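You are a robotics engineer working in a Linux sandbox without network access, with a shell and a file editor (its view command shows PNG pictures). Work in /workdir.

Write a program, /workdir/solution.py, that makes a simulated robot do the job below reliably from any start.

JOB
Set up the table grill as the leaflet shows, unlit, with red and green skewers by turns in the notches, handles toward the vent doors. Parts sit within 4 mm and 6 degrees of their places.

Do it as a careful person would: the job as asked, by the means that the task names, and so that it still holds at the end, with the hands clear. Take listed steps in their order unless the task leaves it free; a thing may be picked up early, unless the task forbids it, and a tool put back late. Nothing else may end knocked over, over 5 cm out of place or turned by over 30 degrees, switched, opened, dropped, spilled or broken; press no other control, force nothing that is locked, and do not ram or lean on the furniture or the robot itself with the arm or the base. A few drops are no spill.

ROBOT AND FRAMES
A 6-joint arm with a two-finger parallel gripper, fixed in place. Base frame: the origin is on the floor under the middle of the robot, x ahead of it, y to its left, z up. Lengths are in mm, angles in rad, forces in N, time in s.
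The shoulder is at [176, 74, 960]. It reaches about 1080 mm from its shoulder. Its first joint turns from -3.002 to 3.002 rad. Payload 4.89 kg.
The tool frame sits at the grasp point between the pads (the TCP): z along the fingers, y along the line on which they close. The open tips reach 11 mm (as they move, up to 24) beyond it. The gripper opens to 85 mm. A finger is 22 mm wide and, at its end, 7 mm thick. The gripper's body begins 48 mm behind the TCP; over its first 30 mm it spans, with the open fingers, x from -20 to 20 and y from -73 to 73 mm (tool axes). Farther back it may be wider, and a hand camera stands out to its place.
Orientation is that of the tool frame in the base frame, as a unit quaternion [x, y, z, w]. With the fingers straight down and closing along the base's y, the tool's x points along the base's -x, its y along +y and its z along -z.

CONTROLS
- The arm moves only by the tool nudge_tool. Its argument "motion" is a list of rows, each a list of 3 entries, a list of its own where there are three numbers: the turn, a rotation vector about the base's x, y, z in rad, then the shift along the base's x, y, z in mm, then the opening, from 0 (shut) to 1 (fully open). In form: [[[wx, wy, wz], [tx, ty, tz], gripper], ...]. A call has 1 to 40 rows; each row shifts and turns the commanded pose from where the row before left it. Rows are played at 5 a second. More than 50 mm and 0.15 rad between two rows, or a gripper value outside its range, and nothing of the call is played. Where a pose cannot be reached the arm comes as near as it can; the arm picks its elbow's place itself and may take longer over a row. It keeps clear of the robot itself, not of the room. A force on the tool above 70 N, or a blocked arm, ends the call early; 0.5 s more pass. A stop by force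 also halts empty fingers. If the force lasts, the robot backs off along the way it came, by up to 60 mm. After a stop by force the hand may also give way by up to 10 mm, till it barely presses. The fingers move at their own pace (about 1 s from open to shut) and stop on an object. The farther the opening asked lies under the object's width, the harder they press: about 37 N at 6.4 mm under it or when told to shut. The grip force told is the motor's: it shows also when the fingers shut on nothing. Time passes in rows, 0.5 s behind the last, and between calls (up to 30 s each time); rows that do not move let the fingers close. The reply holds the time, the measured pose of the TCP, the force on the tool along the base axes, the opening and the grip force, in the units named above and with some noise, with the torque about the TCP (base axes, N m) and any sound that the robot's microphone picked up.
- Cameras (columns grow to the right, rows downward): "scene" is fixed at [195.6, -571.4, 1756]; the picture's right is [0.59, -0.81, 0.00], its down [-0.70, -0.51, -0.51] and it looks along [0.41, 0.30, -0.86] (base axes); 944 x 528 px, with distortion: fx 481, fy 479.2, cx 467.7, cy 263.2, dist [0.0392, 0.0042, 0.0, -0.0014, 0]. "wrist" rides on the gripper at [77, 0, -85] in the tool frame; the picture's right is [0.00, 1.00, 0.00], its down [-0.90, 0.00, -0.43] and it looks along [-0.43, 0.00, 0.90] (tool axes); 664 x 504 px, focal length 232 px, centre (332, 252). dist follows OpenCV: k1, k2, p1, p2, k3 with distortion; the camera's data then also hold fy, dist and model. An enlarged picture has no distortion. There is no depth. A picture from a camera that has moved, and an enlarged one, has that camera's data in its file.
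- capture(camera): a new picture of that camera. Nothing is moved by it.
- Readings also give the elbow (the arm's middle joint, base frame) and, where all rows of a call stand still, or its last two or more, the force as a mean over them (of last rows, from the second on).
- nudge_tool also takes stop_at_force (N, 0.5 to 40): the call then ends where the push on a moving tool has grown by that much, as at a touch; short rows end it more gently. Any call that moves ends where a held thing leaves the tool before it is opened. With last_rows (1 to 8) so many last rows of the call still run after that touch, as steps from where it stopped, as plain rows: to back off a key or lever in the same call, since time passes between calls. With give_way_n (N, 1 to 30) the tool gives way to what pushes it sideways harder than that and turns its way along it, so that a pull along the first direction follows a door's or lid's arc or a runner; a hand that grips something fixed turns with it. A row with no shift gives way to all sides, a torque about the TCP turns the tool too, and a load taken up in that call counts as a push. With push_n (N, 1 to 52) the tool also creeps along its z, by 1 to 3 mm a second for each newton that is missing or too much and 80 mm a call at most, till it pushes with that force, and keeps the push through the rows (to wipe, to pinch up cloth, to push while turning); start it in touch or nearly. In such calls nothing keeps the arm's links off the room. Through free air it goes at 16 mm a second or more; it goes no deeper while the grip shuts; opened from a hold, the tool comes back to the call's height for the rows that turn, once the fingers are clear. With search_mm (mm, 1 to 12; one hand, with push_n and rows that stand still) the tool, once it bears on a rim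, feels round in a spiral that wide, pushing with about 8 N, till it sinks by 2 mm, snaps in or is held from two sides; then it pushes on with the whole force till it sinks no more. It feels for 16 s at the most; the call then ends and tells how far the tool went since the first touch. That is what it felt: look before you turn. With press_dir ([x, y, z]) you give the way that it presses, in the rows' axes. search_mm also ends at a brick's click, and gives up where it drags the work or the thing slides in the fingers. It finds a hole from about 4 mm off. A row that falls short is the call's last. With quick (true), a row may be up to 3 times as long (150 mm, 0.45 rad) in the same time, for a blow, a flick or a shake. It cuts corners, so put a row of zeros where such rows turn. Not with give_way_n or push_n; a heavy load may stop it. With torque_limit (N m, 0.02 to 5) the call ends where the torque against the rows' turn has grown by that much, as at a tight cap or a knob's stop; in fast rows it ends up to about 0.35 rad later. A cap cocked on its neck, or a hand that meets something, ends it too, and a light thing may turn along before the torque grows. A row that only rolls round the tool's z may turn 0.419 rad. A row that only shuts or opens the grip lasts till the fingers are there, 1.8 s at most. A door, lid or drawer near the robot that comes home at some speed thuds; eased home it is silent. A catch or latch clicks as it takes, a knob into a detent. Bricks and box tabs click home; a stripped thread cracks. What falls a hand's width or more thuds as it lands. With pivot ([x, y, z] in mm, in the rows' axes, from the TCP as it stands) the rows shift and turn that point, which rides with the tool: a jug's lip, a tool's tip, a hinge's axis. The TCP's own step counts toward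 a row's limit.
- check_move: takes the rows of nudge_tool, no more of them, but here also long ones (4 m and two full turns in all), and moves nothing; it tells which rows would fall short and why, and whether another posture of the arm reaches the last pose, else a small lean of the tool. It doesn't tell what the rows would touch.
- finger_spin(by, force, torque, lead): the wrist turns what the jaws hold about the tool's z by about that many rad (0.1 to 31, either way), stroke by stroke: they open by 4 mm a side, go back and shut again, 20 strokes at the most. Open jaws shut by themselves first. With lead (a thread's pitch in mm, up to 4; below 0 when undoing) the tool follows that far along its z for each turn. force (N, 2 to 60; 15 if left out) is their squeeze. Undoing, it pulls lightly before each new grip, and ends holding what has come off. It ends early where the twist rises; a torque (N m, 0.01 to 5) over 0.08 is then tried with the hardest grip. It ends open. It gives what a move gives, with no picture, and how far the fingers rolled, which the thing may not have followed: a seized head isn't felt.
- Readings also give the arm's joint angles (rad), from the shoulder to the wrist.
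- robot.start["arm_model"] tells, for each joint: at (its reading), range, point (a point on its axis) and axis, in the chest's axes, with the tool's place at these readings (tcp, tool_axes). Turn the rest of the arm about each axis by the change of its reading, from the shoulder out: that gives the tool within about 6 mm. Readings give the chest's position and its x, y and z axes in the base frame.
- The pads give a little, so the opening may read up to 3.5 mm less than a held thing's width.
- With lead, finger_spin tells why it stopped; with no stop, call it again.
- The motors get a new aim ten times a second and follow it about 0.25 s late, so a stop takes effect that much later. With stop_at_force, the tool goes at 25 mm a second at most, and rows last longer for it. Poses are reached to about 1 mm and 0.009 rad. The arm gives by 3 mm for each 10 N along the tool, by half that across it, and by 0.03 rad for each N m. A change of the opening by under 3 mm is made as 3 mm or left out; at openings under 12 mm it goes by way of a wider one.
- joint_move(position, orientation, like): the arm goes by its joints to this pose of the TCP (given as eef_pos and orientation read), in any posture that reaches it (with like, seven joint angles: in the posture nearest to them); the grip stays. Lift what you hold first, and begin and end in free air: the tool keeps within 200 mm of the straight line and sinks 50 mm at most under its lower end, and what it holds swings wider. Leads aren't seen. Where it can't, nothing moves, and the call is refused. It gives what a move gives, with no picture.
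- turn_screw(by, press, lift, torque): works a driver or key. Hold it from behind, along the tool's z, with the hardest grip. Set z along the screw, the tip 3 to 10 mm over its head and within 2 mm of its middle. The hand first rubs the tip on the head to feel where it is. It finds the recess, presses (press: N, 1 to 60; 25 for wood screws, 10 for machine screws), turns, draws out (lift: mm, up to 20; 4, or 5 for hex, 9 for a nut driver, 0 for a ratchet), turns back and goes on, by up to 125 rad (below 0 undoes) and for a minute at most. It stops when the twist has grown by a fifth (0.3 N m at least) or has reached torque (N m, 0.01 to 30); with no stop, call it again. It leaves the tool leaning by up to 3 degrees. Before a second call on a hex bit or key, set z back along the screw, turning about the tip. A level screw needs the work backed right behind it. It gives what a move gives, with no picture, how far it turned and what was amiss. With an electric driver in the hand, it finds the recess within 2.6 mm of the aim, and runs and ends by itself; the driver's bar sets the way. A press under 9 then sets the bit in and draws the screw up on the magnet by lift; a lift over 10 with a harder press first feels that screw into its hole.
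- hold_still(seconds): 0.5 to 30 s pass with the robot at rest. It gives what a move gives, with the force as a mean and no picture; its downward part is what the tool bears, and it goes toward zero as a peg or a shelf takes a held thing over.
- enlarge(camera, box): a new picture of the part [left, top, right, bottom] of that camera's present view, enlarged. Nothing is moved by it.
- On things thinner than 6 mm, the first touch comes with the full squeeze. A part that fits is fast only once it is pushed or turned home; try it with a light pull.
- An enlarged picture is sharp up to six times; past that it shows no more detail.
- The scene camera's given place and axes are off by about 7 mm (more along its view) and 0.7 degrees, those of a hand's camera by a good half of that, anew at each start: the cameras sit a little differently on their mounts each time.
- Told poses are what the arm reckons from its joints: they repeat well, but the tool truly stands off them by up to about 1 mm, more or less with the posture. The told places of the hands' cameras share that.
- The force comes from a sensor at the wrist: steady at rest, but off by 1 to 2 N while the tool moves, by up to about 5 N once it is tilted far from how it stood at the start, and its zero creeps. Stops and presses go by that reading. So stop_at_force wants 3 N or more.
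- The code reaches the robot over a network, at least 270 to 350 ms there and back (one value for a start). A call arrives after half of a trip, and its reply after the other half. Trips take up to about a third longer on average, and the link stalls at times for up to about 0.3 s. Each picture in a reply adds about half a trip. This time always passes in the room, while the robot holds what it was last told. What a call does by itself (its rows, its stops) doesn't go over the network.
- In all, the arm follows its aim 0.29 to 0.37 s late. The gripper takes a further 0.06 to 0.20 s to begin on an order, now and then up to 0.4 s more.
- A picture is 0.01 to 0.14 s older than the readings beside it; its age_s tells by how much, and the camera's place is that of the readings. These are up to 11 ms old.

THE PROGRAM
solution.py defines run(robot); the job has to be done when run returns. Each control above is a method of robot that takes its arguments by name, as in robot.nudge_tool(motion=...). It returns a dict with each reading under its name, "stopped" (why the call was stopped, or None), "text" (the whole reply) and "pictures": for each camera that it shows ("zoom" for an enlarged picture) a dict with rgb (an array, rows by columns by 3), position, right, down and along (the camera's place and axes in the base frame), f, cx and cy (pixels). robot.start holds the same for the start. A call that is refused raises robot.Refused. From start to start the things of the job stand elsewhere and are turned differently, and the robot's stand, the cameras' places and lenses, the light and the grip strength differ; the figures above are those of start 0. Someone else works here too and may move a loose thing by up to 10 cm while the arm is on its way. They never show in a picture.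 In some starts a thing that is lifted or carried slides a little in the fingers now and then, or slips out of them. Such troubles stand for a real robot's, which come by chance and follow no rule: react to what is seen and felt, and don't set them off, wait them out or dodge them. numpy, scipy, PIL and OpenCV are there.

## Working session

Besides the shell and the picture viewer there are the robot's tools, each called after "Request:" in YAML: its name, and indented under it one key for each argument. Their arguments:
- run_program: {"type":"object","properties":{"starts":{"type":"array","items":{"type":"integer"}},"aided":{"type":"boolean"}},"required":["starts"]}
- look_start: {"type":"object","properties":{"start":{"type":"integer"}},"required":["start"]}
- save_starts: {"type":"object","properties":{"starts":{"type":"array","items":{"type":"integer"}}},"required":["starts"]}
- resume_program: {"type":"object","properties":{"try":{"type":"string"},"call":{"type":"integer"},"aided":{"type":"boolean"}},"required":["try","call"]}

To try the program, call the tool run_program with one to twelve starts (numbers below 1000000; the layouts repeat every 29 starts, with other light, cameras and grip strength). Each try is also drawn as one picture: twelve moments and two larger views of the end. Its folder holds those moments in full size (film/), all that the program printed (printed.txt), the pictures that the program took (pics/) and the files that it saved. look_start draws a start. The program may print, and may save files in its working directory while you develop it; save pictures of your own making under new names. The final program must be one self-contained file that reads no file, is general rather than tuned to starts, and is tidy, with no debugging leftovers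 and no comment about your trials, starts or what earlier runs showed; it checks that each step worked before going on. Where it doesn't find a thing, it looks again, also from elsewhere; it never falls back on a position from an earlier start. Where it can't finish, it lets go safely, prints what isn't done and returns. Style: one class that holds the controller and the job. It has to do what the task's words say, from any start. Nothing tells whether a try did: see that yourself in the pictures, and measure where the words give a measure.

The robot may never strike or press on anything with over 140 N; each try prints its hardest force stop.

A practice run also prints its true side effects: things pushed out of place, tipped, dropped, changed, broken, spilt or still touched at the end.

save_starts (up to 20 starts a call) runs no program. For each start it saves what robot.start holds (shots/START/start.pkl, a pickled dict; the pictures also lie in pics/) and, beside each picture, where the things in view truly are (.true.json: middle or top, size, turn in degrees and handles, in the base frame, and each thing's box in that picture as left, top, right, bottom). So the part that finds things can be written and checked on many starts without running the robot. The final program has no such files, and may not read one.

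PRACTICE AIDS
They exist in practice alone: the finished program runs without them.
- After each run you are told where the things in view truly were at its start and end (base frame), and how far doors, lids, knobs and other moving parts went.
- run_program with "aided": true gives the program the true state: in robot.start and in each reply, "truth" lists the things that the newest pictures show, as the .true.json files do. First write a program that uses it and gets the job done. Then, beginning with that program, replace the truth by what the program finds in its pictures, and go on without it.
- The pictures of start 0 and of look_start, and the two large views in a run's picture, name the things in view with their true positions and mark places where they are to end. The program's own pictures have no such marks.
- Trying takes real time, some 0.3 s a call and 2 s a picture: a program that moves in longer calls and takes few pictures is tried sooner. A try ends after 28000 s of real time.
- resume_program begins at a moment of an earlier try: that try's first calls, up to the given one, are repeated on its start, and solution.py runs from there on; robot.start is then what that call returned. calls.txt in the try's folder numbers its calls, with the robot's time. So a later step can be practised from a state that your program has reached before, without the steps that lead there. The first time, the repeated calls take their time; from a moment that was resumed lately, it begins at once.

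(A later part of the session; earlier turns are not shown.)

View /workdir/tmp/m.png

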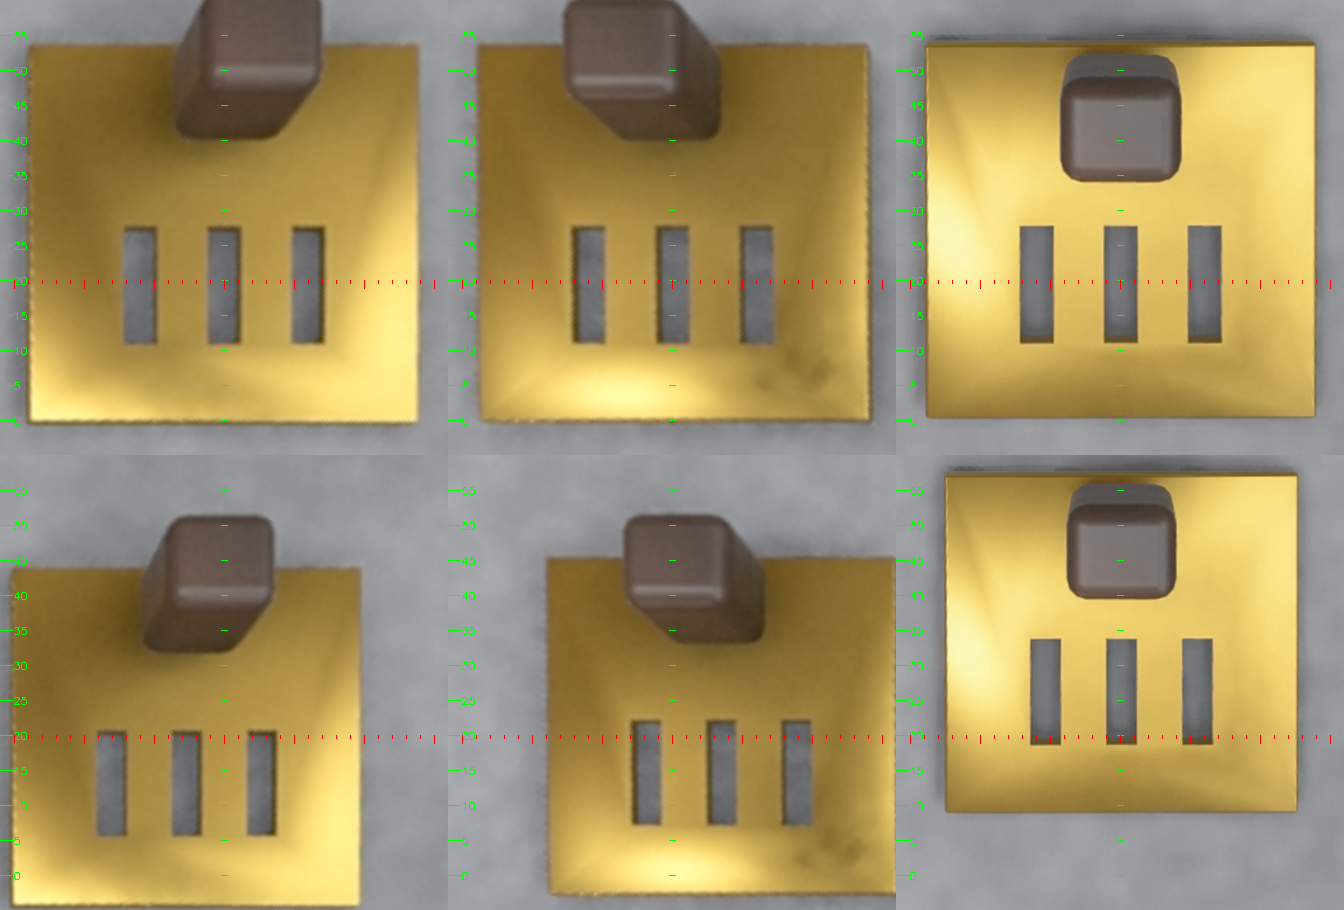

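```bash
cd /workdir && wc -l src/*.py && cat src/a_models.py
```

```text
  462 src/a_models.py
  320 src/b_vision.py
  634 src/c_job.py
   24 src/dev_base.py
 1440 total
"""Sets up the table grill as its leaflet shows.

Every part has a wire model that is found in the hand camera's pictures and fitted to their edges.
Grasps and paths are checked against the fitted models, tight fits are felt home, and each part is
looked at again once it is let go. Lengths are in mm; poses are 4x4 matrices in the base frame.
"""
import functools
import itertools
from types import SimpleNamespace as Record

import cv2
import numpy as np
from numpy.linalg import inv, norm
from scipy.spatial import ConvexHull
from scipy.spatial.transform import Rotation

UP = np.array([0.0, 0.0, 1.0])
SIDES = (-1, 1)


# ---------------------------------------------------------------- poses

def pose(axes=np.eye(3), place=(0, 0, 0)):
    result = np.eye(4)
    result[:3, :3], result[:3, 3] = axes, place
    return result


def shift(x=0.0, y=0.0, z=0.0):
    return pose(place=(x, y, z))


def twist(six):
    """The pose of a shift (mm) and a rotation vector (rad)."""
    return pose(cv2.Rodrigues(np.array(six[3:], float))[0], six[:3])


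def turn(axis, degrees):
    return twist(np.r_[0, 0, 0, np.eye(3)["xyz".index(axis)] * np.radians(degrees)])


def carry(frame, points):
    return np.asarray(points, float) @ frame[:3, :3].T + frame[:3, 3]


def spin(a, b):
    """The rotation vector that turns pose a into pose b."""
    return Rotation.from_matrix(b[:3, :3] @ a[:3, :3].T).as_rotvec()


def apart(a, b):
    """Millimetres and degrees between two poses."""
    cosine = ((a[:3, :3] * b[:3, :3]).sum() - 1) / 2
    return norm(a[:3, 3] - b[:3, 3]), np.degrees(np.arccos(np.clip(cosine, -1, 1)))


def slant(direction):
    """Degrees between a unit vector and the vertical."""
    return np.degrees(np.arccos(np.clip(direction[2], -1, 1)))


def heading(direction):
    return np.degrees(np.arctan2(direction[1], direction[0]))


def unit(vectors):
    return vectors / np.maximum(norm(vectors, axis=-1, keepdims=True), 1e-9)


DOWN = turn("y", 180)


# ---------------------------------------------------------------- convex bodies

def block(x0, x1, y0, y1, z0, z1):
    return np.array(list(itertools.product((x0, x1), (y0, y1), (z0, z1))), float)


def drum(radius, z0, z1, sides=16):
    angles = np.arange(sides) * 2 * np.pi / sides
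    return np.array([(radius * np.cos(a), radius * np.sin(a), z) for z in (z0, z1) for a in angles])


def solid(bodies):
    """The faces of some convex bodies, each given by its corners."""
    faces = [np.unique(ConvexHull(body).equations.round(5) + 0.0, axis=0) for body in bodies]
    return Record(planes=np.vstack(faces), first=np.cumsum([0] + [len(f) for f in faces[:-1]]))


def skin(bodies, step):
    """Points on the surface of some convex bodies."""
    points = []
    for body in bodies:
        for a, b, c in body[ConvexHull(body).simplices]:
            count = int(max(norm(a - b), norm(b - c), norm(c - a)) / step) + 1
            i, j = np.triu_indices(count + 1)
            points.append(a + np.outer(i, b - a) / count + np.outer(count - j, c - a) / count)
    points = np.vstack(points)
    keep = np.unique(np.round(points / (0.6 * step)), axis=0, return_index=True)[1]
    return np.vstack([points[keep], *bodies])


def depths(body, points):
    """How far each point is outside a solid (below 0: inside)."""
    heights = body.planes @ np.vstack([points.T, np.ones(len(points))])
    return np.min([rows.max(0) for rows in np.split(heights, body.first[1:])], axis=0)


def distance(a, b, into, most):
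    """The least distance of model a, which stands at into in b's frame, from b, if it is under most."""
    reach = np.abs(into[:3, :3]) @ a.half + b.half + most
    if (np.abs(carry(into, a.middle) - b.middle) > reach).any():
        return most
    for one, other, frame in ((a, b, into), (b, a, inv(into))):
        points = carry(frame, one.skin)
        near = points[(np.abs(points - other.middle) < other.half + most).all(1)]
        if not len(near):
            break
        most = min(most, depths(other.solid, near).min())
    return most


def hides(body, points, eye, slack):
    """Which of the points a solid, shrunk by slack, hides from the eye."""
    heights = points @ body.planes[:, :3].T + body.planes[:, 3] + slack
    rates = body.planes[:, :3] @ eye + body.planes[:, 3] + slack - heights
    times = -heights / np.where(np.abs(rates) < 1e-9, 1e-9, rates)
    enter = np.maximum.reduceat(np.where(rates <= -1e-9, times, 0), body.first, axis=1)
    leave = np.minimum.reduceat(np.where(rates > -1e-9, times, 1), body.first, axis=1)
    return (np.maximum(enter, 0) < np.minimum(leave, 1)).any(1)


# ---------------------------------------------------------------- wire models
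# An edge point is a row: place, direction, and the radius of the rod whose outline it marks.

def line(a, b, step=5.0, radius=0.0):
    a, b = np.array(a, float), np.array(b, float)
    count = max(2, int(norm(b - a) / step))
    places = a + np.outer((np.arange(count) + 0.75) / (count + 0.5), b - a)
    return np.c_[places, np.tile(unit(b - a), (count, 1)), np.full(count, radius)]


def rod(a, b, radius, step=5.0):
    return np.vstack([line(a, b, step, side * radius) for side in SIDES])


def loop(corners, step=5.0):
    return np.vstack([line(a, b, step) for a, b in zip(corners, np.roll(corners, 1, axis=0))])


def oblong(x0, x1, y0, y1, z, step=5.0):
    return loop([(x0, y0, z), (x1, y0, z), (x1, y1, z), (x0, y1, z)], step)


def cage(x0, x1, y0, y1, z0, z1, step=5.0):
    posts = [line((x, y, z0), (x, y, z1), step) for x in (x0, x1) for y in (y0, y1)]
    return np.vstack([oblong(x0, x1, y0, y1, z0, step), oblong(x0, x1, y0, y1, z1, step), *posts])


def hoop(frame, radius, count=32):
    a = np.arange(count) * 2 * np.pi / count
    outward, along = np.c_[np.cos(a), np.sin(a), 0 * a], np.c_[-np.sin(a), np.cos(a), 0 * a]
    return np.c_[carry(frame, radius * outward), along @ frame[:3, :3].T, 0 * a]


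def patch(colour, xs, ys, zs):
    return [(colour, point) for point in itertools.product(xs, ys, zs)]


def model(edges, bodies, spots=(), rests=(np.eye(4),), twins=(np.eye(4),), span=360, axle=None, skin_step=5.0):
    """rests: the ways it lies on a top; twins: turns that leave it as it is; span: its distinct yaws;
    axle: the axis of a thing that looks much the same from all round."""
    corners = np.vstack(bodies)
    middle = (corners.min(0) + corners.max(0)) / 2
    return Record(edges=np.vstack(edges), bodies=bodies, solid=solid(bodies), skin=skin(bodies, skin_step),
                  corners=corners, middle=middle, half=corners.max(0) - middle,
                  radius=norm(corners - middle, axis=1).max(),
                  colours=[c for c, _ in spots], spots=np.array([p for _, p in spots], float).reshape(-1, 3),
                  rests=rests, twins=twins, span=span, axle=axle)


HALF_TURN = (np.eye(4), turn("z", 180))
RIM = 110.0
MAT_THICKNESS = 8.0
NOTCHES = (-95, -57, -19, 19, 57, 95)


def grill_model():
    """Origin under the middle of the body, x along it, the vent doors toward -y."""
    edges = [hoop(shift(0, 107.4, 85.7), 27.9), hoop(shift(0, 107.4, 85.7), 24.0)]
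    bodies = [block(-135, 135, -77, 77, 0, 28), carry(shift(0, 107.4), drum(22, 61, 65.7))]
    for k in range(12):
        bodies.append(carry(shift(0, 107.4) @ turn("z", 30 * k), block(24.2, 27.5, -7, 7, 78, 85.7)))
    for s in SIDES:
        edges += [line((-110, s * 53.9, RIM), (110, s * 53.9, RIM), 7),
                  line((s * 110.3, -40, RIM), (s * 110.3, 40, RIM), 5)]
        bodies += [block(-135, 135, s * 54, s * 77, 0, RIM), block(s * 124.4, s * 135, -77, 77, 0, RIM),
                   block(s * 110.3, s * 135, -40, 40, 0, RIM), block(s * 110.3, s * 135, -77, 77, 0, 100),
                   block(s * 60 - 32.7, s * 60 + 32.7, -86.4, -76, 22, 26)]
        for z in (91.8, 81.9, 21.8):
            edges += [line((-118, s * 77.6, z), (118, s * 77.6, z), 12),
                      line((s * 135.7, -60, z), (s * 135.7, 60, z), 12)]
        for t in SIDES:
            lip, inner, outer = (s * 60 + t * x for x in (21.0, 29.0, 32.7))
            edges += [line((s * 119.9, t * 77.6, 25), (s * 119.9, t * 77.6, 80), 8),
                      line((s * 135.7, t * 62.2, 25), (s * 135.7, t * 62.2, 80), 8),
                      oblong(s * 110.3, s * 124.2, t * 40, t * 53, RIM, 4)[3:],
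                      line((outer, -86.4, 61.7), (outer, -78, 61.7), 3),
                      line((inner, -82.6, 61.7), (inner, -78, 61.7), 3),
                      line((lip, -82.6, 61.7), (inner, -82.6, 61.7), 3),
                      line((outer, -86.4, 25), (outer, -86.4, 60), 7),
                      line((lip, -86.4, 30), (lip, -86.4, 60), 7)]
            bodies += [block(inner, outer, -86.4, -76, 22, 61.7), block(lip, outer, -86.4, -82.6, 22, 61.7)]
    return model(edges, bodies, skin_step=20)


def rim_model():
    """The grill as it looks from afar."""
    edges = [oblong(-134.6, 134.6, -76.8, 76.8, 108, 10), oblong(-110.3, 110.3, -54, 54, RIM, 10),
             hoop(shift(0, 107.4, 85.7), 27.9, 16)]
    spots = patch("cream", range(-120, 121, 40), (-66, 66), [RIM]) + patch("cream", (-123, 123), (-25, 25), [RIM])
    return model(edges, [block(-134, 134, -76, 76, 0, 107)], spots + patch("dark", (-8, 8), (107, 118), [66]),
                 skin_step=40)


def pan_model():
    bodies = [block(-109, 109, -52, 52, 0, 2), block(-20, 20, -6, 6, 2, 20)]
    for s in SIDES:
        bodies += [block(-109, 109, s * 50.5, s * 52, 0, 22), block(s * 107.5, s * 109, -52, 52, 0, 22)]
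    edges = [oblong(-108.3, 108.3, -51.5, 51.5, 21.8), oblong(-19.6, 19.6, -5.6, 5.6, 19.7, 6)]
    return model(edges, bodies, twins=HALF_TURN, span=180, skin_step=7)


def grate_model():
    edges = [cage(-108.8, 108.8, -51.8, 51.8, 0, 4.7, 8), oblong(-5.7, 5.7, -19.8, 19.8, 22.5, 7)]
    for k, s, t in itertools.product(range(-6, 7), SIDES, SIDES):
        edges.append(line((k * 14.57 + s * 3.1, t * 6, 4.7), (k * 14.57 + s * 3.1, t * 42, 4.7), 18))
    spots = patch("dark", range(-90, 91, 45), (-48, 0, 48), [5]) + patch("dark", (-105, 105), (-25, 25), [5])
    return model(edges, [block(-109, 109, -52, 52, 0, 5), block(-6, 6, -20, 20, 5, 23)], spots,
                 twins=HALF_TURN, span=180, skin_step=7)


def log_model():
    body = drum(15.5, -40, 40, 6)[:, [2, 0, 1]]
    edges = [loop(body[:6]), loop(body[6:])] + [line(a, b) for a, b in zip(body[:6], body[6:])]
    spots = patch("dark", (-33, -11, 11, 33), (-11, 11), [7.8]) + patch("dark", (-33, 0, 33), [0], [13.4])
    twins = [half @ turn("x", 60 * k) for half in HALF_TURN for k in range(6)]
    return model(edges, [body], spots, [shift(z=13.4)], twins, 180, axle=0)


def on_knob(degrees, z=0.0):
    """A door that lies on its knob, the plate rising by so many degrees toward its top edge."""
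    return shift(0, 24, z + 1.3) @ turn("x", 90 - degrees)


ON_BACK = shift(0, -27, 1.5) @ turn("x", -90)


def door_model():
    """Origin in the middle of the plate's lower edge, the knob toward -y."""
    edges = [cage(-27.9, 27.9, -1.3, 1.3, 0.1, 53.8, 4), cage(-7.5, 7.5, -21, -1.5, 37.5, 52.5, 5)]
    for x, y in itertools.product((-12, 0, 12), (-1.5, 1.5)):
        edges.append(loop([(x - 2.4, y, 8), (x + 2.4, y, 8), (x + 2.4, y, 28), (x - 2.4, y, 28)], 5))
    spots = patch("brass", (-21, 21), (-1.5, 1.5), (6, 20, 34, 48)) + patch("brass", (-8, 8), [1.5], (35, 47))
    spots += patch("knob", (-4, 4), [-21.5], (41, 49)) + patch("knob", (-4, 4), (-9, -17), [53])
    rests = [on_knob(28), on_knob(17), on_knob(38, -8), on_knob(28, -8), on_knob(0, 20), on_knob(-13, 24), ON_BACK,
             np.eye(4)]
    return model(edges, [block(-28, 28, -1.5, 1.5, 0, 54), block(-8, 8, -21.5, -1.5, 37, 53)], spots, rests,
                 skin_step=4)


def rail_model():
    ends = [-124] + [x + s * 6.7 for x in NOTCHES for s in SIDES] + [124]
    edges = [oblong(a, b, -6, 6, 22, 4) for a, b in zip(ends[::2], ends[1::2])]
    edges += [oblong(-124, 124, -6, 6, 0, 16)] + [line((x, y, 0), (x, y, 22)) for x in (-124, 124) for y in (-6, 6)]
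    edges += [line((x, y, 13), (x + s * 6.7, y, 22)) for x in NOTCHES for s in SIDES for y in (-6, 6)]
    bodies = [block(-124, 124, -6, 6, 0, 13)] + [block(a, b, -6, 6, 0, 22) for a, b in zip(ends[::2], ends[1::2])]
    return model(edges, bodies, twins=HALF_TURN, span=180)


def pot_model():
    edges = [hoop(shift(z=52), 20.2), hoop(shift(z=51.5), 22.4, 16), hoop(shift(z=2.5), 22.1, 24),
             rod((0, 0, 4), (0, 0, 50), 22.5, 4)]
    spots = [("brown", p) for p in drum(21.3, 52, 52, 8)[:8]] + [("brown", p) for p in drum(22.5, 22, 40, 8)]
    return model(edges, [drum(22.8, 0, 52)], spots, [np.eye(4), shift(0, 6, -2) @ turn("x", 16)],
                 [turn("z", a) for a in range(0, 360, 15)], axle=2)


def skewer_model(colour):
    """Origin in the middle of the food, the tip toward +y."""
    edges = [oblong(-4.35, 4.35, -113.6, -81.3, 0.7, 3), rod((0, -80, 0), (0, -33, 0), 1.4),
             rod((0, 34, 0), (0, 60, 0), 0.7)]
    bodies = [block(-4.35, 4.35, -113.6, -81.3, -1.2, 1.2), block(-0.7, 0.7, -82, 71, -0.7, 0.7)]
    spots = patch("wood", [0], (-108, -98, -88), [1.2])
    for y, tint in ((-21.6, colour), (0, "red"), (21.6, colour)):
        if tint == "red":
            edges.append(cage(-10.2, 10.2, y - 10.2, y + 10.2, -9.3, 9.3))
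            bodies.append(block(-10.3, 10.3, y - 10.3, y + 10.3, -9.6, 9.6))
        else:
            edges += [hoop(shift(x, y) @ turn("y", 90), 9.6, 12) for x in (-10.7, 10.7)]
            edges.append(rod((-10, y, 0), (10, y, 0), 9.8))
            bodies.append(carry(shift(y=y) @ turn("y", 90), drum(9.8, -10.8, 10.8, 8)))
        spots += patch(tint, (-5, 5), (y - 4, y + 4), [9.6])
    return model(edges, bodies, spots, [shift(z=10)], (np.eye(4), turn("y", 180)), axle=1)


def mat_model():
    """The heat board with its two slotted stands for the doors."""
    edges, bodies = [oblong(-440, 440, -165, 165, -1, 30)], [block(-440, 440, -165, 165, -MAT_THICKNESS, 0)]
    for x in (-385, -295):
        edges.append(oblong(x - 32.5, x + 32.5, -131.2, -120.8, 22, 8))
        bodies += [block(x - 33, x + 33, -126 + s * 2, -126 + s * 5.5, 0, 22) for s in SIDES]
    spots = patch("grey", range(-425, 426, 85), (-155, 155), [0]) + patch("wood", (-455, 455), (-100, 0, 100), [-8])
    shape = model(edges, bodies, spots, skin_step=200)
    shape.skin = skin(bodies[1:], 6)
    return shape


def leaflet_model():
    """Origin in the middle of the sheet's lower edge."""
    sheet = turn("x", -38)
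    corners = carry(sheet, [(-210, 0, 297), (-210, 0, 0), (210, 0, 0), (210, 0, 297)])
    edges = [line(corners[1], corners[2], 10)] + [line(carry(sheet, (x, 0, 0)), carry(sheet, (x, 0, 70)))
                                                  for x in (-210, 210)]
    spots = [("white", p) for p in carry(sheet, [(x, 0, 16) for x in range(-190, 191, 38)])]
    spots += patch("wood", range(-190, 191, 76), [-12], [0])
    return model(edges, [np.vstack([corners, [(-210, 200, 0), (210, 200, 0)]])], spots,
                 [shift(z=-MAT_THICKNESS)], skin_step=200)


MODELS = {"grill": grill_model(), "rim": rim_model(), "mat": mat_model(), "leaflet": leaflet_model(),
          "fire grate": grate_model(), "ash pan": pan_model(), "rail": rail_model(),
          "green skewer": skewer_model("green"), "red skewer": skewer_model("red"),
          "log": log_model(), "vent door": door_model(), "glaze pot": pot_model()}


# ---------------------------------------------------------------- the hand

FULL_OPENING = 85.0
CAMERA = shift(77, 0, -85) @ turn("y", -25.5) @ turn("z", 90)


def tip_reach(width):
    """How far the finger tips stand beyond the TCP at this opening."""
    return np.sqrt(57.5 ** 2 - (width / 2 - 5.5) ** 2) - 33.0


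def link(a, b, radius, half_depth):
    """A finger link between two pivots (y, z) of the tool frame."""
    ends = drum(radius, -half_depth, half_depth, 8)[:, [2, 0, 1]]
    return np.vstack([ends + (0, *a), ends + (0, *b)])


@functools.lru_cache(maxsize=None)
def hand_model(width):
    y, tip = width / 2, tip_reach(width)
    swing = 0.8 * (1 - width / FULL_OPENING)
    knuckle = (30.6 + 31.7 * np.cos(swing - 0.12), -83.5 + 31.7 * np.sin(swing - 0.12))
    elbow, root = (y + 24.3, tip - 50.5), (y + 7.5, tip - 44.5)
    finger = [np.vstack([block(-11, 11, y, y + 6.7, tip - 37.5, tip - 3), block(-8, 8, y, y + 6.7, tip - 3, tip)]),
              np.vstack([block(-7.5, 7.5, y, y + 11.5, tip - 6, tip - 7),
                         block(-7.5, 7.5, y, y + 13.5, tip - 12, tip - 43)]),
              link(root, elbow, 6.3, 13.5), link(elbow, knuckle, 6.3, 13.5), link(root, (13.2, -77.5), 6.5, 19.5)]
    fingers = [body * (1, s, 1) for body in finger for s in SIDES]
    palm = [np.vstack([block(-19, 19, -22, 22, -48, -49), block(-19, 19, -42, 42, -75, -100)]),
            drum(39, -200, -100), block(-56, -33, -22, 22, -122, -82), block(38, 76, -6, 6, -126, -100),
            carry(CAMERA, block(-16, 16, -16, 16, -29, 1))]
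    points = np.vstack([skin(fingers[:4], 4), skin(fingers[4:], 7), skin(palm, 12)])
    middle = (points.min(0) + points.max(0)) / 2
    return Record(bodies=fingers + palm[:1], cover=solid(fingers + palm[:1]), solid=solid(fingers + palm),
                  skin=points, corners=np.vstack(fingers + palm), middle=middle, half=points.max(0) - middle)


# ---------------------------------------------------------------- the arm

UPPER_ARM, FOREARM, SIDESTEP, WRIST_LINK, HAND_LENGTH, WRIST_RADIUS = 425.0, 392.0, 134.0, 100.0, 242.0, 62.0


def posture(tool, shoulder):
    """The elbow's bend, the wrist's roll and the wrist joints' places at a pose; None if it is out of reach."""
    x, y, z = tool[:3, :3].T
    wrist = tool[:3, 3] - HAND_LENGTH * z - shoulder
    radius = np.hypot(*wrist[:2])
    if radius < 2 * SIDESTEP:
        return None
    pan = np.arctan2(wrist[1], wrist[0]) - np.arcsin(SIDESTEP / radius)
    ahead, aside = np.array([np.cos(pan), np.sin(pan), 0]), np.array([-np.sin(pan), np.cos(pan), 0])
    axis = ahead * z[2] - UP * (ahead @ z)
    axis /= max(np.sqrt(axis @ axis), 1e-9)
    joint = wrist + WRIST_LINK * axis
    cosine = ((joint @ ahead) ** 2 + joint[2] ** 2 - UPPER_ARM ** 2 - FOREARM ** 2) / (2 * UPPER_ARM * FOREARM)
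    bend, roll = np.arccos(min(max(cosine, -1), 1)), np.arctan2(-axis @ y, axis @ x)
    if not 0.28 < bend < 2.68 or abs(roll) > 2.88 or abs(aside @ z) > 0.85 or abs(pan) > 2.9:
        return None
    return Record(bend=bend, roll=roll, joints=shoulder + np.array([wrist, joint, joint - SIDESTEP * aside]))


def crossings(start, goal):
    """Ways between two poses on which a level thing stays level, the shorter turn first."""
    x, y, z, w = Rotation.from_matrix(goal[:3, :3] @ start[:3, :3].T).as_quat()
    yaw = (np.degrees(2 * np.arctan2(z, w)) + 180) % 360 - 180
    tilt, step = spin(start, turn("z", -yaw) @ goal), goal[:3, 3] - start[:3, 3]
    for timing, degrees in itertools.product((1, 3, 1 / 3), (yaw, yaw - np.copysign(360, yaw))):
        count = int(max(norm(step) / 40, (abs(degrees) + np.degrees(norm(tilt))) / 7.5) * max(timing, 1 / timing)) + 2
        shares = [(t ** max(1, 1 / timing), t ** max(1, timing)) for t in np.linspace(0, 1, count)]
        yield [pose((turn("z", degrees * turned) @ twist(np.r_[0, 0, 0, tilt * turned]) @ start)[:3, :3],
                    start[:3, 3] + moved * step) for moved, turned in shares]


def raised(frame, height):
    return shift(z=height) @ frame


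# ---------------------------------------------------------------- grips and seats

def pinches(width, centres, yaws=(0, 180), leans=(0,), reaches=(5,), rolls=(0,), best_lean=0, cost=0.0, gentle=False):
    """Tool poses in a part's frame, the tips so far past a centre. A rolled grip turns the part as it shuts."""
    grips = []
    for (rank, centre), yaw, lean, reach, roll in itertools.product(enumerate(centres), yaws, leans, reaches, rolls):
        frame = shift(*centre) @ turn("z", yaw) @ turn("y", lean)
        hand = DOWN @ shift(z=reach - tip_reach(width))
        price = cost + 0.3 * rank + 0.03 * abs(lean - best_lean) + 0.15 * (reaches[0] - reach) + 0.1 * abs(roll)
        grips.append(Record(taken=frame @ turn("x", roll) @ hand, held=frame @ hand, width=width, gentle=gentle,
                            cost=price))
    return grips


LEANS = (0, -10, 10, -20, 20, -30, 30, -40, 40)
ROLLS = (0, -8, 8, -14, 14, -20, 20)
SKEWER_GRIPS = pinches(9, [(0, -95, 0), (0, -102, 0)], (90, -90), (*LEANS, -50, 50), (5, 3.5), gentle=True)
GRIPS = {
    "ash pan": (pinches(12, [(0, 0, 12)], (0, 180), LEANS, (6.5, 4.5, 2.5))
                + pinches(40, [(0, 0, 12)], (90, -90), LEANS, (6.5, 4.5, 2.5), cost=1.0)),
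    "fire grate": (pinches(12, [(0, 0, 15)], (90, -90), LEANS, (6.5, 4.5, 2.5))
                   + pinches(40, [(0, 0, 15)], (0, 180), LEANS, (6.5, 4.5, 2.5), cost=1.0)),
    "log": (pinches(31, [(0, 0, 0), (-12, 0, 0), (12, 0, 0)], (0, 180), LEANS[:7], (3.5,))
            + pinches(80, [(0, 0, 0)], (90, -90), LEANS, cost=2.0)),
    "vent door": (pinches(16, [(0, -15.5, 45)], [-90], (12, 20, 28, 35, 42, 50, 58), (6, 4, 2), best_lean=35)
                  + pinches(16, [(0, -15.5, 45)], [90], (-12, -20, -28, -35, -42, -50, -58), (6, 4, 2), best_lean=-28)),
    "rail": pinches(12, [(x, 0, 16) for x in (0, -38, 38)], (0, 180), LEANS[:5], (4.5, 2.5), ROLLS),
    "glaze pot": pinches(46, [(0, 0, 40)], range(0, 360, 30), LEANS[:5], (14, 8)),
    "red skewer": SKEWER_GRIPS, "green skewer": SKEWER_GRIPS}
EDGE_GRIPS = [grip for s in SIDES for grip in pinches(
    56, [(0, 0, 42), (0, 0, 32), (0, 0, 20)], [s * 90], [s * lean for lean in (15, 25, 35, 45, 60, 75, 90, 110)],
    (8, 5, 3), best_lean=s * 30)]


def stage(kind, seat, mouth, tight=False, standoff=0.0, lifts=(0,), margins=(5, 3, 2)):
    """A part's seat in the grill. Its fit begins so far above it, it comes down at a standoff in y,
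    and it may be let go at one of the lifts, the fingers opening by one of the margins."""
    return Record(kind=kind, seat=seat, mouth=mouth, tight=tight, standoff=standoff, lifts=lifts, margins=margins)


BASE = [stage("ash pan", shift(z=28), 82, True, lifts=(0, 2.5, 5)),
        stage("fire grate", shift(z=50), 60, True, lifts=(0, 2.5, 5))]
FUEL = [stage("log", shift(x, y, 68.5), 55, lifts=(0, 2, 4, 6), margins=(0.6,))
        for y in (20.7, -20.7) for x in (-58, 58)]
TRIM = [*[stage("vent door", shift(x, -80.2, 25.5), 36.5, True, -10) for x in (-60, 60)],
        *[stage("rail", shift(0, y, 100), 10, True) for y in (46.5, -46.5)],
        stage("glaze pot", shift(0, 107.4, 65.7), 20, True, 6),
        *[stage(("red skewer", "green skewer")[k % 2], shift(x, 0, 115), 14) for k, x in enumerate(NOTCHES)]]
STEPS = BASE + FUEL + TRIM
```

```bash
cd /workdir && cat src/b_vision.py
```

```text
# ---------------------------------------------------------------- pictures

def make_view(picture, mount=np.eye(4), width=None):
    """A picture with its camera; a hand camera's comes with its mount's error and the jaws' opening."""
    rgb, f = np.ascontiguousarray(picture["rgb"], np.uint8), float(picture["f"])
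    centre = np.array([picture["cx"], picture["cy"]], float) - 0.5
    if picture.get("dist") is not None:
        lens, plain = ([[f, 0, centre[0]], [0, fy, centre[1]], [0, 0, 1]] for fy in (picture.get("fy", f), f))
        rgb = cv2.undistort(rgb, np.array(lens), np.array(picture["dist"], float), None, np.array(plain))
    left, _, right = np.linalg.svd(np.c_[picture["right"], picture["down"], picture["along"]])
    told = pose(left @ right, picture["position"])
    image = cv2.GaussianBlur(255 * (rgb / np.float32(255)) ** 0.7, (0, 0), 0.8)
    slopes = [cv2.Sobel(image, cv2.CV_32F, dx, 1 - dx, scale=1 / 8) for dx in (1, 0)]
    grain = float(np.median(norm(slopes[0][::3, ::3], axis=2)))
    view = Record(rgb=rgb, image=image, slopes=slopes, grain=grain, f=f, centre=centre, told=told,
                  camera=told @ mount, tool=None if width is None else told @ inv(CAMERA), width=width, tints=None)
    view.free = free_pixels(view)
    return view


def project(view, points):
    local = carry(inv(view.camera), points)
    return view.f * local[..., :2] / np.maximum(local[..., 2:], 1.0) + view.centre


def blank(mask, view, bodies, frame):
    for body in bodies:
        outline = cv2.convexHull(np.clip(project(view, carry(frame, body)), -2e4, 2e4).astype(np.int32))
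        cv2.fillConvexPoly(mask, outline, 0)


def free_pixels(view):
    """Where the hand is not in the picture."""
    mask = np.ones(view.rgb.shape[:2], np.uint8)
    if view.tool is not None:
        blank(mask, view, hand_model(round(view.width)).bodies, view.tool)
    return cv2.erode(mask, np.ones((9, 9)), borderValue=0, borderType=cv2.BORDER_CONSTANT)


def tints(view):
    """For each colour that a model names, where the picture shows it."""
    if view.tints is None:
        r, g, b = np.moveaxis(cv2.GaussianBlur(view.rgb.astype(np.float32), (0, 0), 1.0) + 4, 2, 0)
        light = (r + g + b) / 3
        usual = np.percentile(light[::4, ::4], 70)
        plain = (np.abs(r / g - 1) < 0.17) & (np.abs(b / g - 1) < 0.2)
        masks = {"red": (r > 1.7 * g) & (b > 0.7 * g), "green": (g > 1.05 * r) & (g > 1.35 * b),
                 "brown": (r > 1.1 * g) & (r > 1.14 * b) & (light < 0.8 * usual),
                 "knob": (r > 1.03 * b) & (b > 0.68 * g) & (light < 0.9 * usual),
                 "brass": (b < 0.5 * g) & (r < 1.6 * g) & (r > g),
                 "wood": (r > 1.03 * g) & (r < 1.6 * g) & (b < 0.82 * g) & (b > 0.35 * g),
                 "cream": (r > 1.03 * g) & (r < 1.35 * g) & (b < 0.95 * g) & (b > 0.66 * g) & (light > usual),
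                 "dark": (light < 0.6 * usual) & (r < 1.35 * g), "grey": plain & (light > 0.4 * usual),
                 "white": plain & (light > usual)}
        view.tints = {name: mask.astype(np.uint8) for name, mask in masks.items()}
    return view.tints


def sample(image, pixels):
    pixels = pixels.astype(np.float32)
    return cv2.remap(image, pixels[..., 0], pixels[..., 1], cv2.INTER_LINEAR, borderMode=cv2.BORDER_REPLICATE)


def in_sight(view, points, covers):
    """Which points the picture shows; covers are (solid, pose, slack)."""
    pixels = project(view, points)
    size = np.array(view.rgb.shape[1::-1])
    seen = (pixels > 5).all(1) & (pixels < size - 6).all(1)
    if view.tool is not None:
        covers = [*covers, (hand_model(round(view.width)).cover, view.tool, -1.2)]
    for body, frame, slack in covers:
        if seen.any():
            back = inv(frame)
            seen[seen] = ~hides(body, carry(back, points[seen]), carry(back, view.camera[:3, 3]), slack)
    return seen


def outline(edges, frame, eye):
    """Places and directions of a model's edge points as the eye sees them."""
    points, along = carry(frame, edges[:, :3]), edges[:, 3:6] @ frame[:3, :3].T
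    across = np.cross(along, unit(eye - points))
    return points + edges[:, 6:] * unit(across), along, norm(across, axis=1) > 0.3


def match(view, edges, frame, covers, reach):
    """For each edge point in sight, the likeliest edge of the picture within reach (mm) across it."""
    points, along, usable = outline(edges, frame, view.camera[:3, 3])
    usable[usable] = in_sight(view, points[usable], covers)
    if usable.sum() < 3:
        return None
    points, along = points[usable], along[usable]
    pixels = project(view, points)
    along = unit(project(view, points + along) - pixels)
    normal = along[:, ::-1] * (1, -1)
    scale = carry(inv(view.camera), points)[:, 2] / view.f
    span = np.maximum(reach / scale, 2.0)
    step = max(0.5, span.max() / 24)
    offsets = step * np.arange(-int(span.max() / step) - 2, int(span.max() / step) + 3)
    across = lengthwise = 0
    for slide in (-2, 0, 2):
        grid = pixels[:, None] + offsets[:, None] * normal[:, None] + slide * along[:, None]
        dx, dy = sample(view.slopes[0], grid), sample(view.slopes[1], grid)
        across = across + (dx * normal[:, None, :1] + dy * normal[:, None, 1:]) / 3
        lengthwise = lengthwise + (dx * along[:, None, :1] + dy * along[:, None, 1:]) / 3
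    slope = norm(across, axis=2)
    clean = np.clip((slope - 1.5 * norm(lengthwise, axis=2) - 1.5 * view.grain) / (4 + 2 * view.grain), 0, None)
    peaks = (slope[:, 1:-1] >= slope[:, 2:]) & (slope[:, 1:-1] >= slope[:, :-2])
    merit = peaks * clean[:, 1:-1] ** 0.4 * np.exp(-(offsets[1:-1] / span[:, None]) ** 2)
    rows, best = np.arange(len(points)), merit.argmax(1) + 1
    before, top, after = (slope[rows, best + k] for k in (-1, 0, 1))
    found = offsets[best] + step * np.clip((before - after) / np.minimum(2 * (before + after - 2 * top), -1e-6), -1, 1)
    return Record(view=view, points=carry(inv(frame), points), normal=normal, scale=scale, offset=found,
                  pixels=pixels + found[:, None] * normal, trust=np.minimum(clean[rows, best], 1) * (merit.max(1) > 0))


def misfit(found, frame, reach):
    """Points, their misses (mm), each miss's gradient by the point's place, and robust weights."""
    view, points = found.view, carry(frame, found.points)
    miss = ((project(view, points) - found.pixels) * found.normal).sum(1) * found.scale
    local = carry(inv(view.camera), points)
    slope = np.c_[found.normal, -(found.normal * local[:, :2]).sum(1) / local[:, 2]] @ view.camera[:3, :3].T
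    noise = np.hypot(0.2, 0.4 * found.scale)
    weight = found.trust / (1 + (miss / np.maximum(reach / 3, noise)) ** 2) / noise ** 2
    return points, miss, slope, weight * min(1.0, 40 / len(miss))


def jacobian(points, slope, frame):
    """How the misses change with a twist of the points about this frame's axes."""
    return np.c_[slope @ frame[:3, :3], np.cross(points - frame[:3, 3], slope) @ frame[:3, :3]]


def firmness(spread):
    """The prior of a twist that is known to within so many mm and degrees."""
    return np.diag(1 / np.r_[spread[:3], np.radians(spread[3:])] ** 2)


def refine(shape, start, views, covers, spread, reaches=(4, 2.5, 1.5, 1), axes=None):
    """Fits a model to the pictures; spread is the doubt in its start pose, about the frame axes."""
    if axes is None:
        axes = shift(*carry(start, shape.middle))
    prior, change, frame = firmness(spread), np.zeros(6), start
    for reach in reaches:
        found = [match(view, shape.edges, frame, [(shape.solid, frame, 0.6), *covers], reach) for view in views]
        for _ in range(3):
            normal, gradient = prior.copy(), prior @ change
            for item in filter(None, found):
                points, miss, slope, weight = misfit(item, frame, reach)
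                rows = jacobian(points, slope, pose(axes[:3, :3], carry(axes, change[:3])))
                normal += rows.T @ (rows * weight[:, None])
                gradient += rows.T @ (weight * miss)
            change = change - np.linalg.solve(normal, gradient)
            frame = axes @ twist(change) @ inv(axes) @ start
    return frame


def agreement(shape, frame, views, covers):
    """0 to 1: how well the pictures show the model at this pose, by its edges and its colours."""
    covers = [(shape.solid, frame, 0.6), *covers]
    hits, tinted = [], []
    for view in views:
        found = match(view, shape.edges, frame, covers, 1.0)
        if found is not None:
            hits += list(found.trust * np.exp(-(found.offset / np.hypot(1.0, 0.8 / found.scale)) ** 2))
        if len(shape.spots):
            spots = carry(frame, shape.spots)
            pixels = project(view, spots).round().astype(int)
            tinted += [tints(view)[shape.colours[i]][pixels[i, 1], pixels[i, 0]]
                       for i in np.flatnonzero(in_sight(view, spots, covers))]
    edge_share = sum(hits) / (len(hits) + 10)
    return edge_share * (0.4 + 0.6 * np.mean(tinted)) if tinted else edge_share


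# ---------------------------------------------------------------- searching a top

BINS = 12
LATTICE = np.array(list(itertools.product(np.linspace(-0.8, 0.8, 5), repeat=3)))


def make_chart(views, ground, area, cell=2.5, masked=(), margin=135):
    """The pictures laid on the level planes over an area (x0, x1, y0, y1) of the ground frame."""
    rim = int(margin / cell)
    size = np.array([(area[1] - area[0]) / cell, (area[3] - area[2]) / cell], int) + 1
    masks = [view.free.copy() for view in views]
    for mask, view in zip(masks, views):
        for bodies, frame in masked:
            blank(mask, view, bodies, frame)
    return Record(views=views, masks=masks, ground=ground, cell=cell, size=size, rim=rim, layers={},
                  corner=np.array(area[::2], float))


def layer(chart, height):
    """Maps of the edges by direction and of the colours, for things at this height."""
    if height not in chart.layers:
        size = tuple(int(n) for n in chart.size + 2 * chart.rim)
        fine, cell = (2 * size[0], 2 * size[1]), chart.cell / 2
        origin = chart.corner - chart.rim * chart.cell - cell / 2
        grid = np.array([[cell, 0, origin[0]], [0, cell, origin[1]], [0, 0, height], [0, 0, 1]])
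        maps, count = {}, np.full(size[::-1], 0.02, np.float32)
        for view, mask in zip(chart.views, chart.masks):
            lens = np.array([[view.f, 0, view.centre[0]], [0, view.f, view.centre[1]], [0, 0, 1]])
            warp = lens @ (inv(view.camera) @ chart.ground @ grid)[:3]
            lay = functools.partial(cv2.warpPerspective, M=warp, dsize=fine,
                                    flags=cv2.INTER_LINEAR | cv2.WARP_INVERSE_MAP)
            shrink = functools.partial(cv2.resize, dsize=size, interpolation=cv2.INTER_AREA)
            pixels = cell * view.f / max(view.camera[2, 3] - chart.ground[2, 3] - height, 50)
            image = lay(cv2.GaussianBlur(view.image, (0, 0), max(0.3, 0.45 * pixels)))
            dx, dy = (cv2.Sobel(image, cv2.CV_32F, k, 1 - k, scale=1 / 8) for k in (1, 0))
            xx, xy, yy = (cv2.transform(a * b, np.ones((1, 3))) for a, b in ((dx, dx), (dx, dy), (dy, dy)))
            strength = np.clip(np.sqrt(xx + yy) / (7 * min(1, pixels) ** 0.7) - 0.3, 0, 1)
            angle = np.arctan2(2 * xy, xx - yy) / 2
            valid = shrink(lay(mask).astype(np.float32))
            count += valid
            for k in range(BINS):
                off = np.abs((angle - np.float32((k / BINS - 0.5) * np.pi)) % np.float32(np.pi) - np.float32(np.pi / 2))
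                answer = cv2.dilate(strength * np.clip(1.6 - off * 4, 0, 1), np.ones((3, 3)))
                maps[k] = maps.get(k, 0) + valid * shrink(answer)
            for name, tint in tints(view).items():
                maps[name] = maps.get(name, 0) + valid * shrink(lay(tint).astype(np.float32))
        chart.layers[height] = {key: (total + 0.005) / count for key, total in maps.items()}
    return chart.layers[height]


def template(shape, rest):
    """The level edges and the coloured spots of a resting model that show from above."""
    def shown(points, slack):
        eyes = [carry(inv(rest), (300 * x, 300 * y, 2000)) for x in SIDES for y in SIDES]
        return ~np.any([hides(shape.solid, carry(inv(rest), points), eye, slack) for eye in eyes], axis=0)
    points, along, usable = outline(shape.edges, rest, 1e5 * UP)
    keep = np.flatnonzero(usable & (np.abs(along[:, 2]) < 0.7) & shown(points, 0.6))
    keep = keep[np.linspace(0, len(keep) - 1, min(len(keep), 72)).astype(int)]
    spots = carry(rest, shape.spots)
    lit = np.flatnonzero(shown(spots, 2)) if len(spots) else []
    return points[keep], np.arctan2(along[keep, 0], -along[keep, 1]), spots[lit], [shape.colours[i] for i in lit]


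def sweep(shape, chart, count, floors=(0,), variants=1, taken=()):
    """The likeliest free places of a model that rests on one of the floors, with some variants of each."""
    width, height = chart.size
    step = np.clip(np.degrees(2 * chart.cell / shape.radius), 2, 10)
    guesses = []
    for floor, rest in itertools.product(floors, shape.rests):
        rest = shift(z=floor) @ rest
        rest = shift(*-carry(rest, shape.middle)[:2]) @ rest
        points, normals, spots, colours = template(shape, rest)
        places = np.vstack([points, spots])
        layers = [layer(chart, 8 * round((z - 4) / 8) + 4) for z in places[:, 2]]
        for yaw in np.arange(0, shape.span, step):
            cells = np.clip(np.round(carry(turn("z", yaw), places)[:, :2] / chart.cell).astype(int) + chart.rim,
                            0, 2 * chart.rim)
            keys = [*np.round((normals + np.radians(yaw)) * BINS / np.pi).astype(int) % BINS, *colours]
            totals = np.zeros((2, height, width), np.float32)
            for index, ((i, j), key, maps) in enumerate(zip(cells, keys, layers)):
                totals[int(index >= len(points))] += maps[key][j:j + height, i:i + width]
            score = totals[0] / len(points)
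            if colours:
                score *= 0.3 + 0.7 * totals[1] / len(colours)
            peaks = np.flatnonzero((score >= cv2.dilate(score, np.ones((5, 5)))) & (score > 0.5 * score.max()))
            for peak in peaks[np.argsort(-score.flat[peaks])[:3 * count + 6]]:
                place = chart.corner + chart.cell * np.array([peak % width, peak // width])
                guesses.append((score.flat[peak], place, yaw, rest))
    groups = []
    for score, place, yaw, rest in sorted(guesses, key=lambda guess: -guess[0])[:1500]:
        guess = Record(shape=shape, score=score, frame=chart.ground @ shift(*place) @ turn("z", yaw) @ rest)
        group = next((group for group in groups if overlap(guess, group[0], 14)), None)
        if group is None:
            if len(groups) == count:
                break
            if not any(overlap(guess, thing) for thing in taken):
                groups.append([guess])
        elif len(group) < variants and all(mm > 7 or degrees > 10 for mm, degrees in
                                           (offset(shape, guess.frame, other.frame) for other in group)):
            group.append(guess)
    return [guess for group in groups for guess in group]


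def nearest_twin(shape, frame, other):
    """The pose that puts the model where frame does and is turned the least from other."""
    return max((frame @ twin for twin in shape.twins), key=lambda t: (t[:3, :3] * other[:3, :3]).sum())


def offset(shape, frame, other):
    """Millimetres and degrees by which a model at one pose is off another."""
    twin = nearest_twin(shape, frame, other)
    degrees = apart(twin, other)[1]
    if shape.axle is not None:
        degrees = np.degrees(np.arccos(np.clip(twin[:3, shape.axle] @ other[:3, shape.axle], -1, 1)))
    return norm(carry(twin, shape.middle) - carry(other, shape.middle)), degrees


def overlap(a, b, margin=0.0):
    """Whether two things that were seen would have to share their room."""
    into = inv(b.frame) @ a.frame
    if norm(carry(into, a.shape.middle) - b.shape.middle) > a.shape.radius + b.shape.radius + margin:
        return False
    inside = np.abs(carry(into, a.shape.middle + a.shape.half * LATTICE) - b.shape.middle) < b.shape.half + margin
    around = np.abs(carry(inv(into), b.shape.middle + b.shape.half * LATTICE) - a.shape.middle) < a.shape.half + margin
    return max(inside.all(1).mean(), around.all(1).mean()) > 0.12


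def calibrate(views, grill, mount, reaches):
    """Fits the level grill's pose and the hand camera's mount together."""
    shape = MODELS["grill"]
    prior = np.zeros((12, 12))
    prior[:6, :6], prior[6:, 6:] = firmness([50, 50, 50, 1e-4, 1e-4, 20]), firmness([6, 6, 6, 0.6, 0.6, 0.6])
    for reach in reaches:
        found = [match(view, shape.edges, grill, [(shape.solid, grill, 0.6)], reach) for view in views]
        for _ in range(4):
            normal, gradient = prior.copy(), prior @ np.r_[np.zeros(6), mount[:3, 3], spin(np.eye(4), mount)]
            for item in filter(None, found):
                points, miss, slope, weight = misfit(item, grill, reach)
                rows = np.c_[jacobian(points, slope, grill), -jacobian(points, slope, item.view.camera)]
                normal += rows.T @ (rows * weight[:, None])
                gradient += rows.T @ (weight * miss)
            change = -np.linalg.solve(normal, gradient)
            grill, mount = grill @ twist(change[:6]), mount @ twist(change[6:])
            for view in views:
                view.camera = view.told @ mount
    return grill, mount
```

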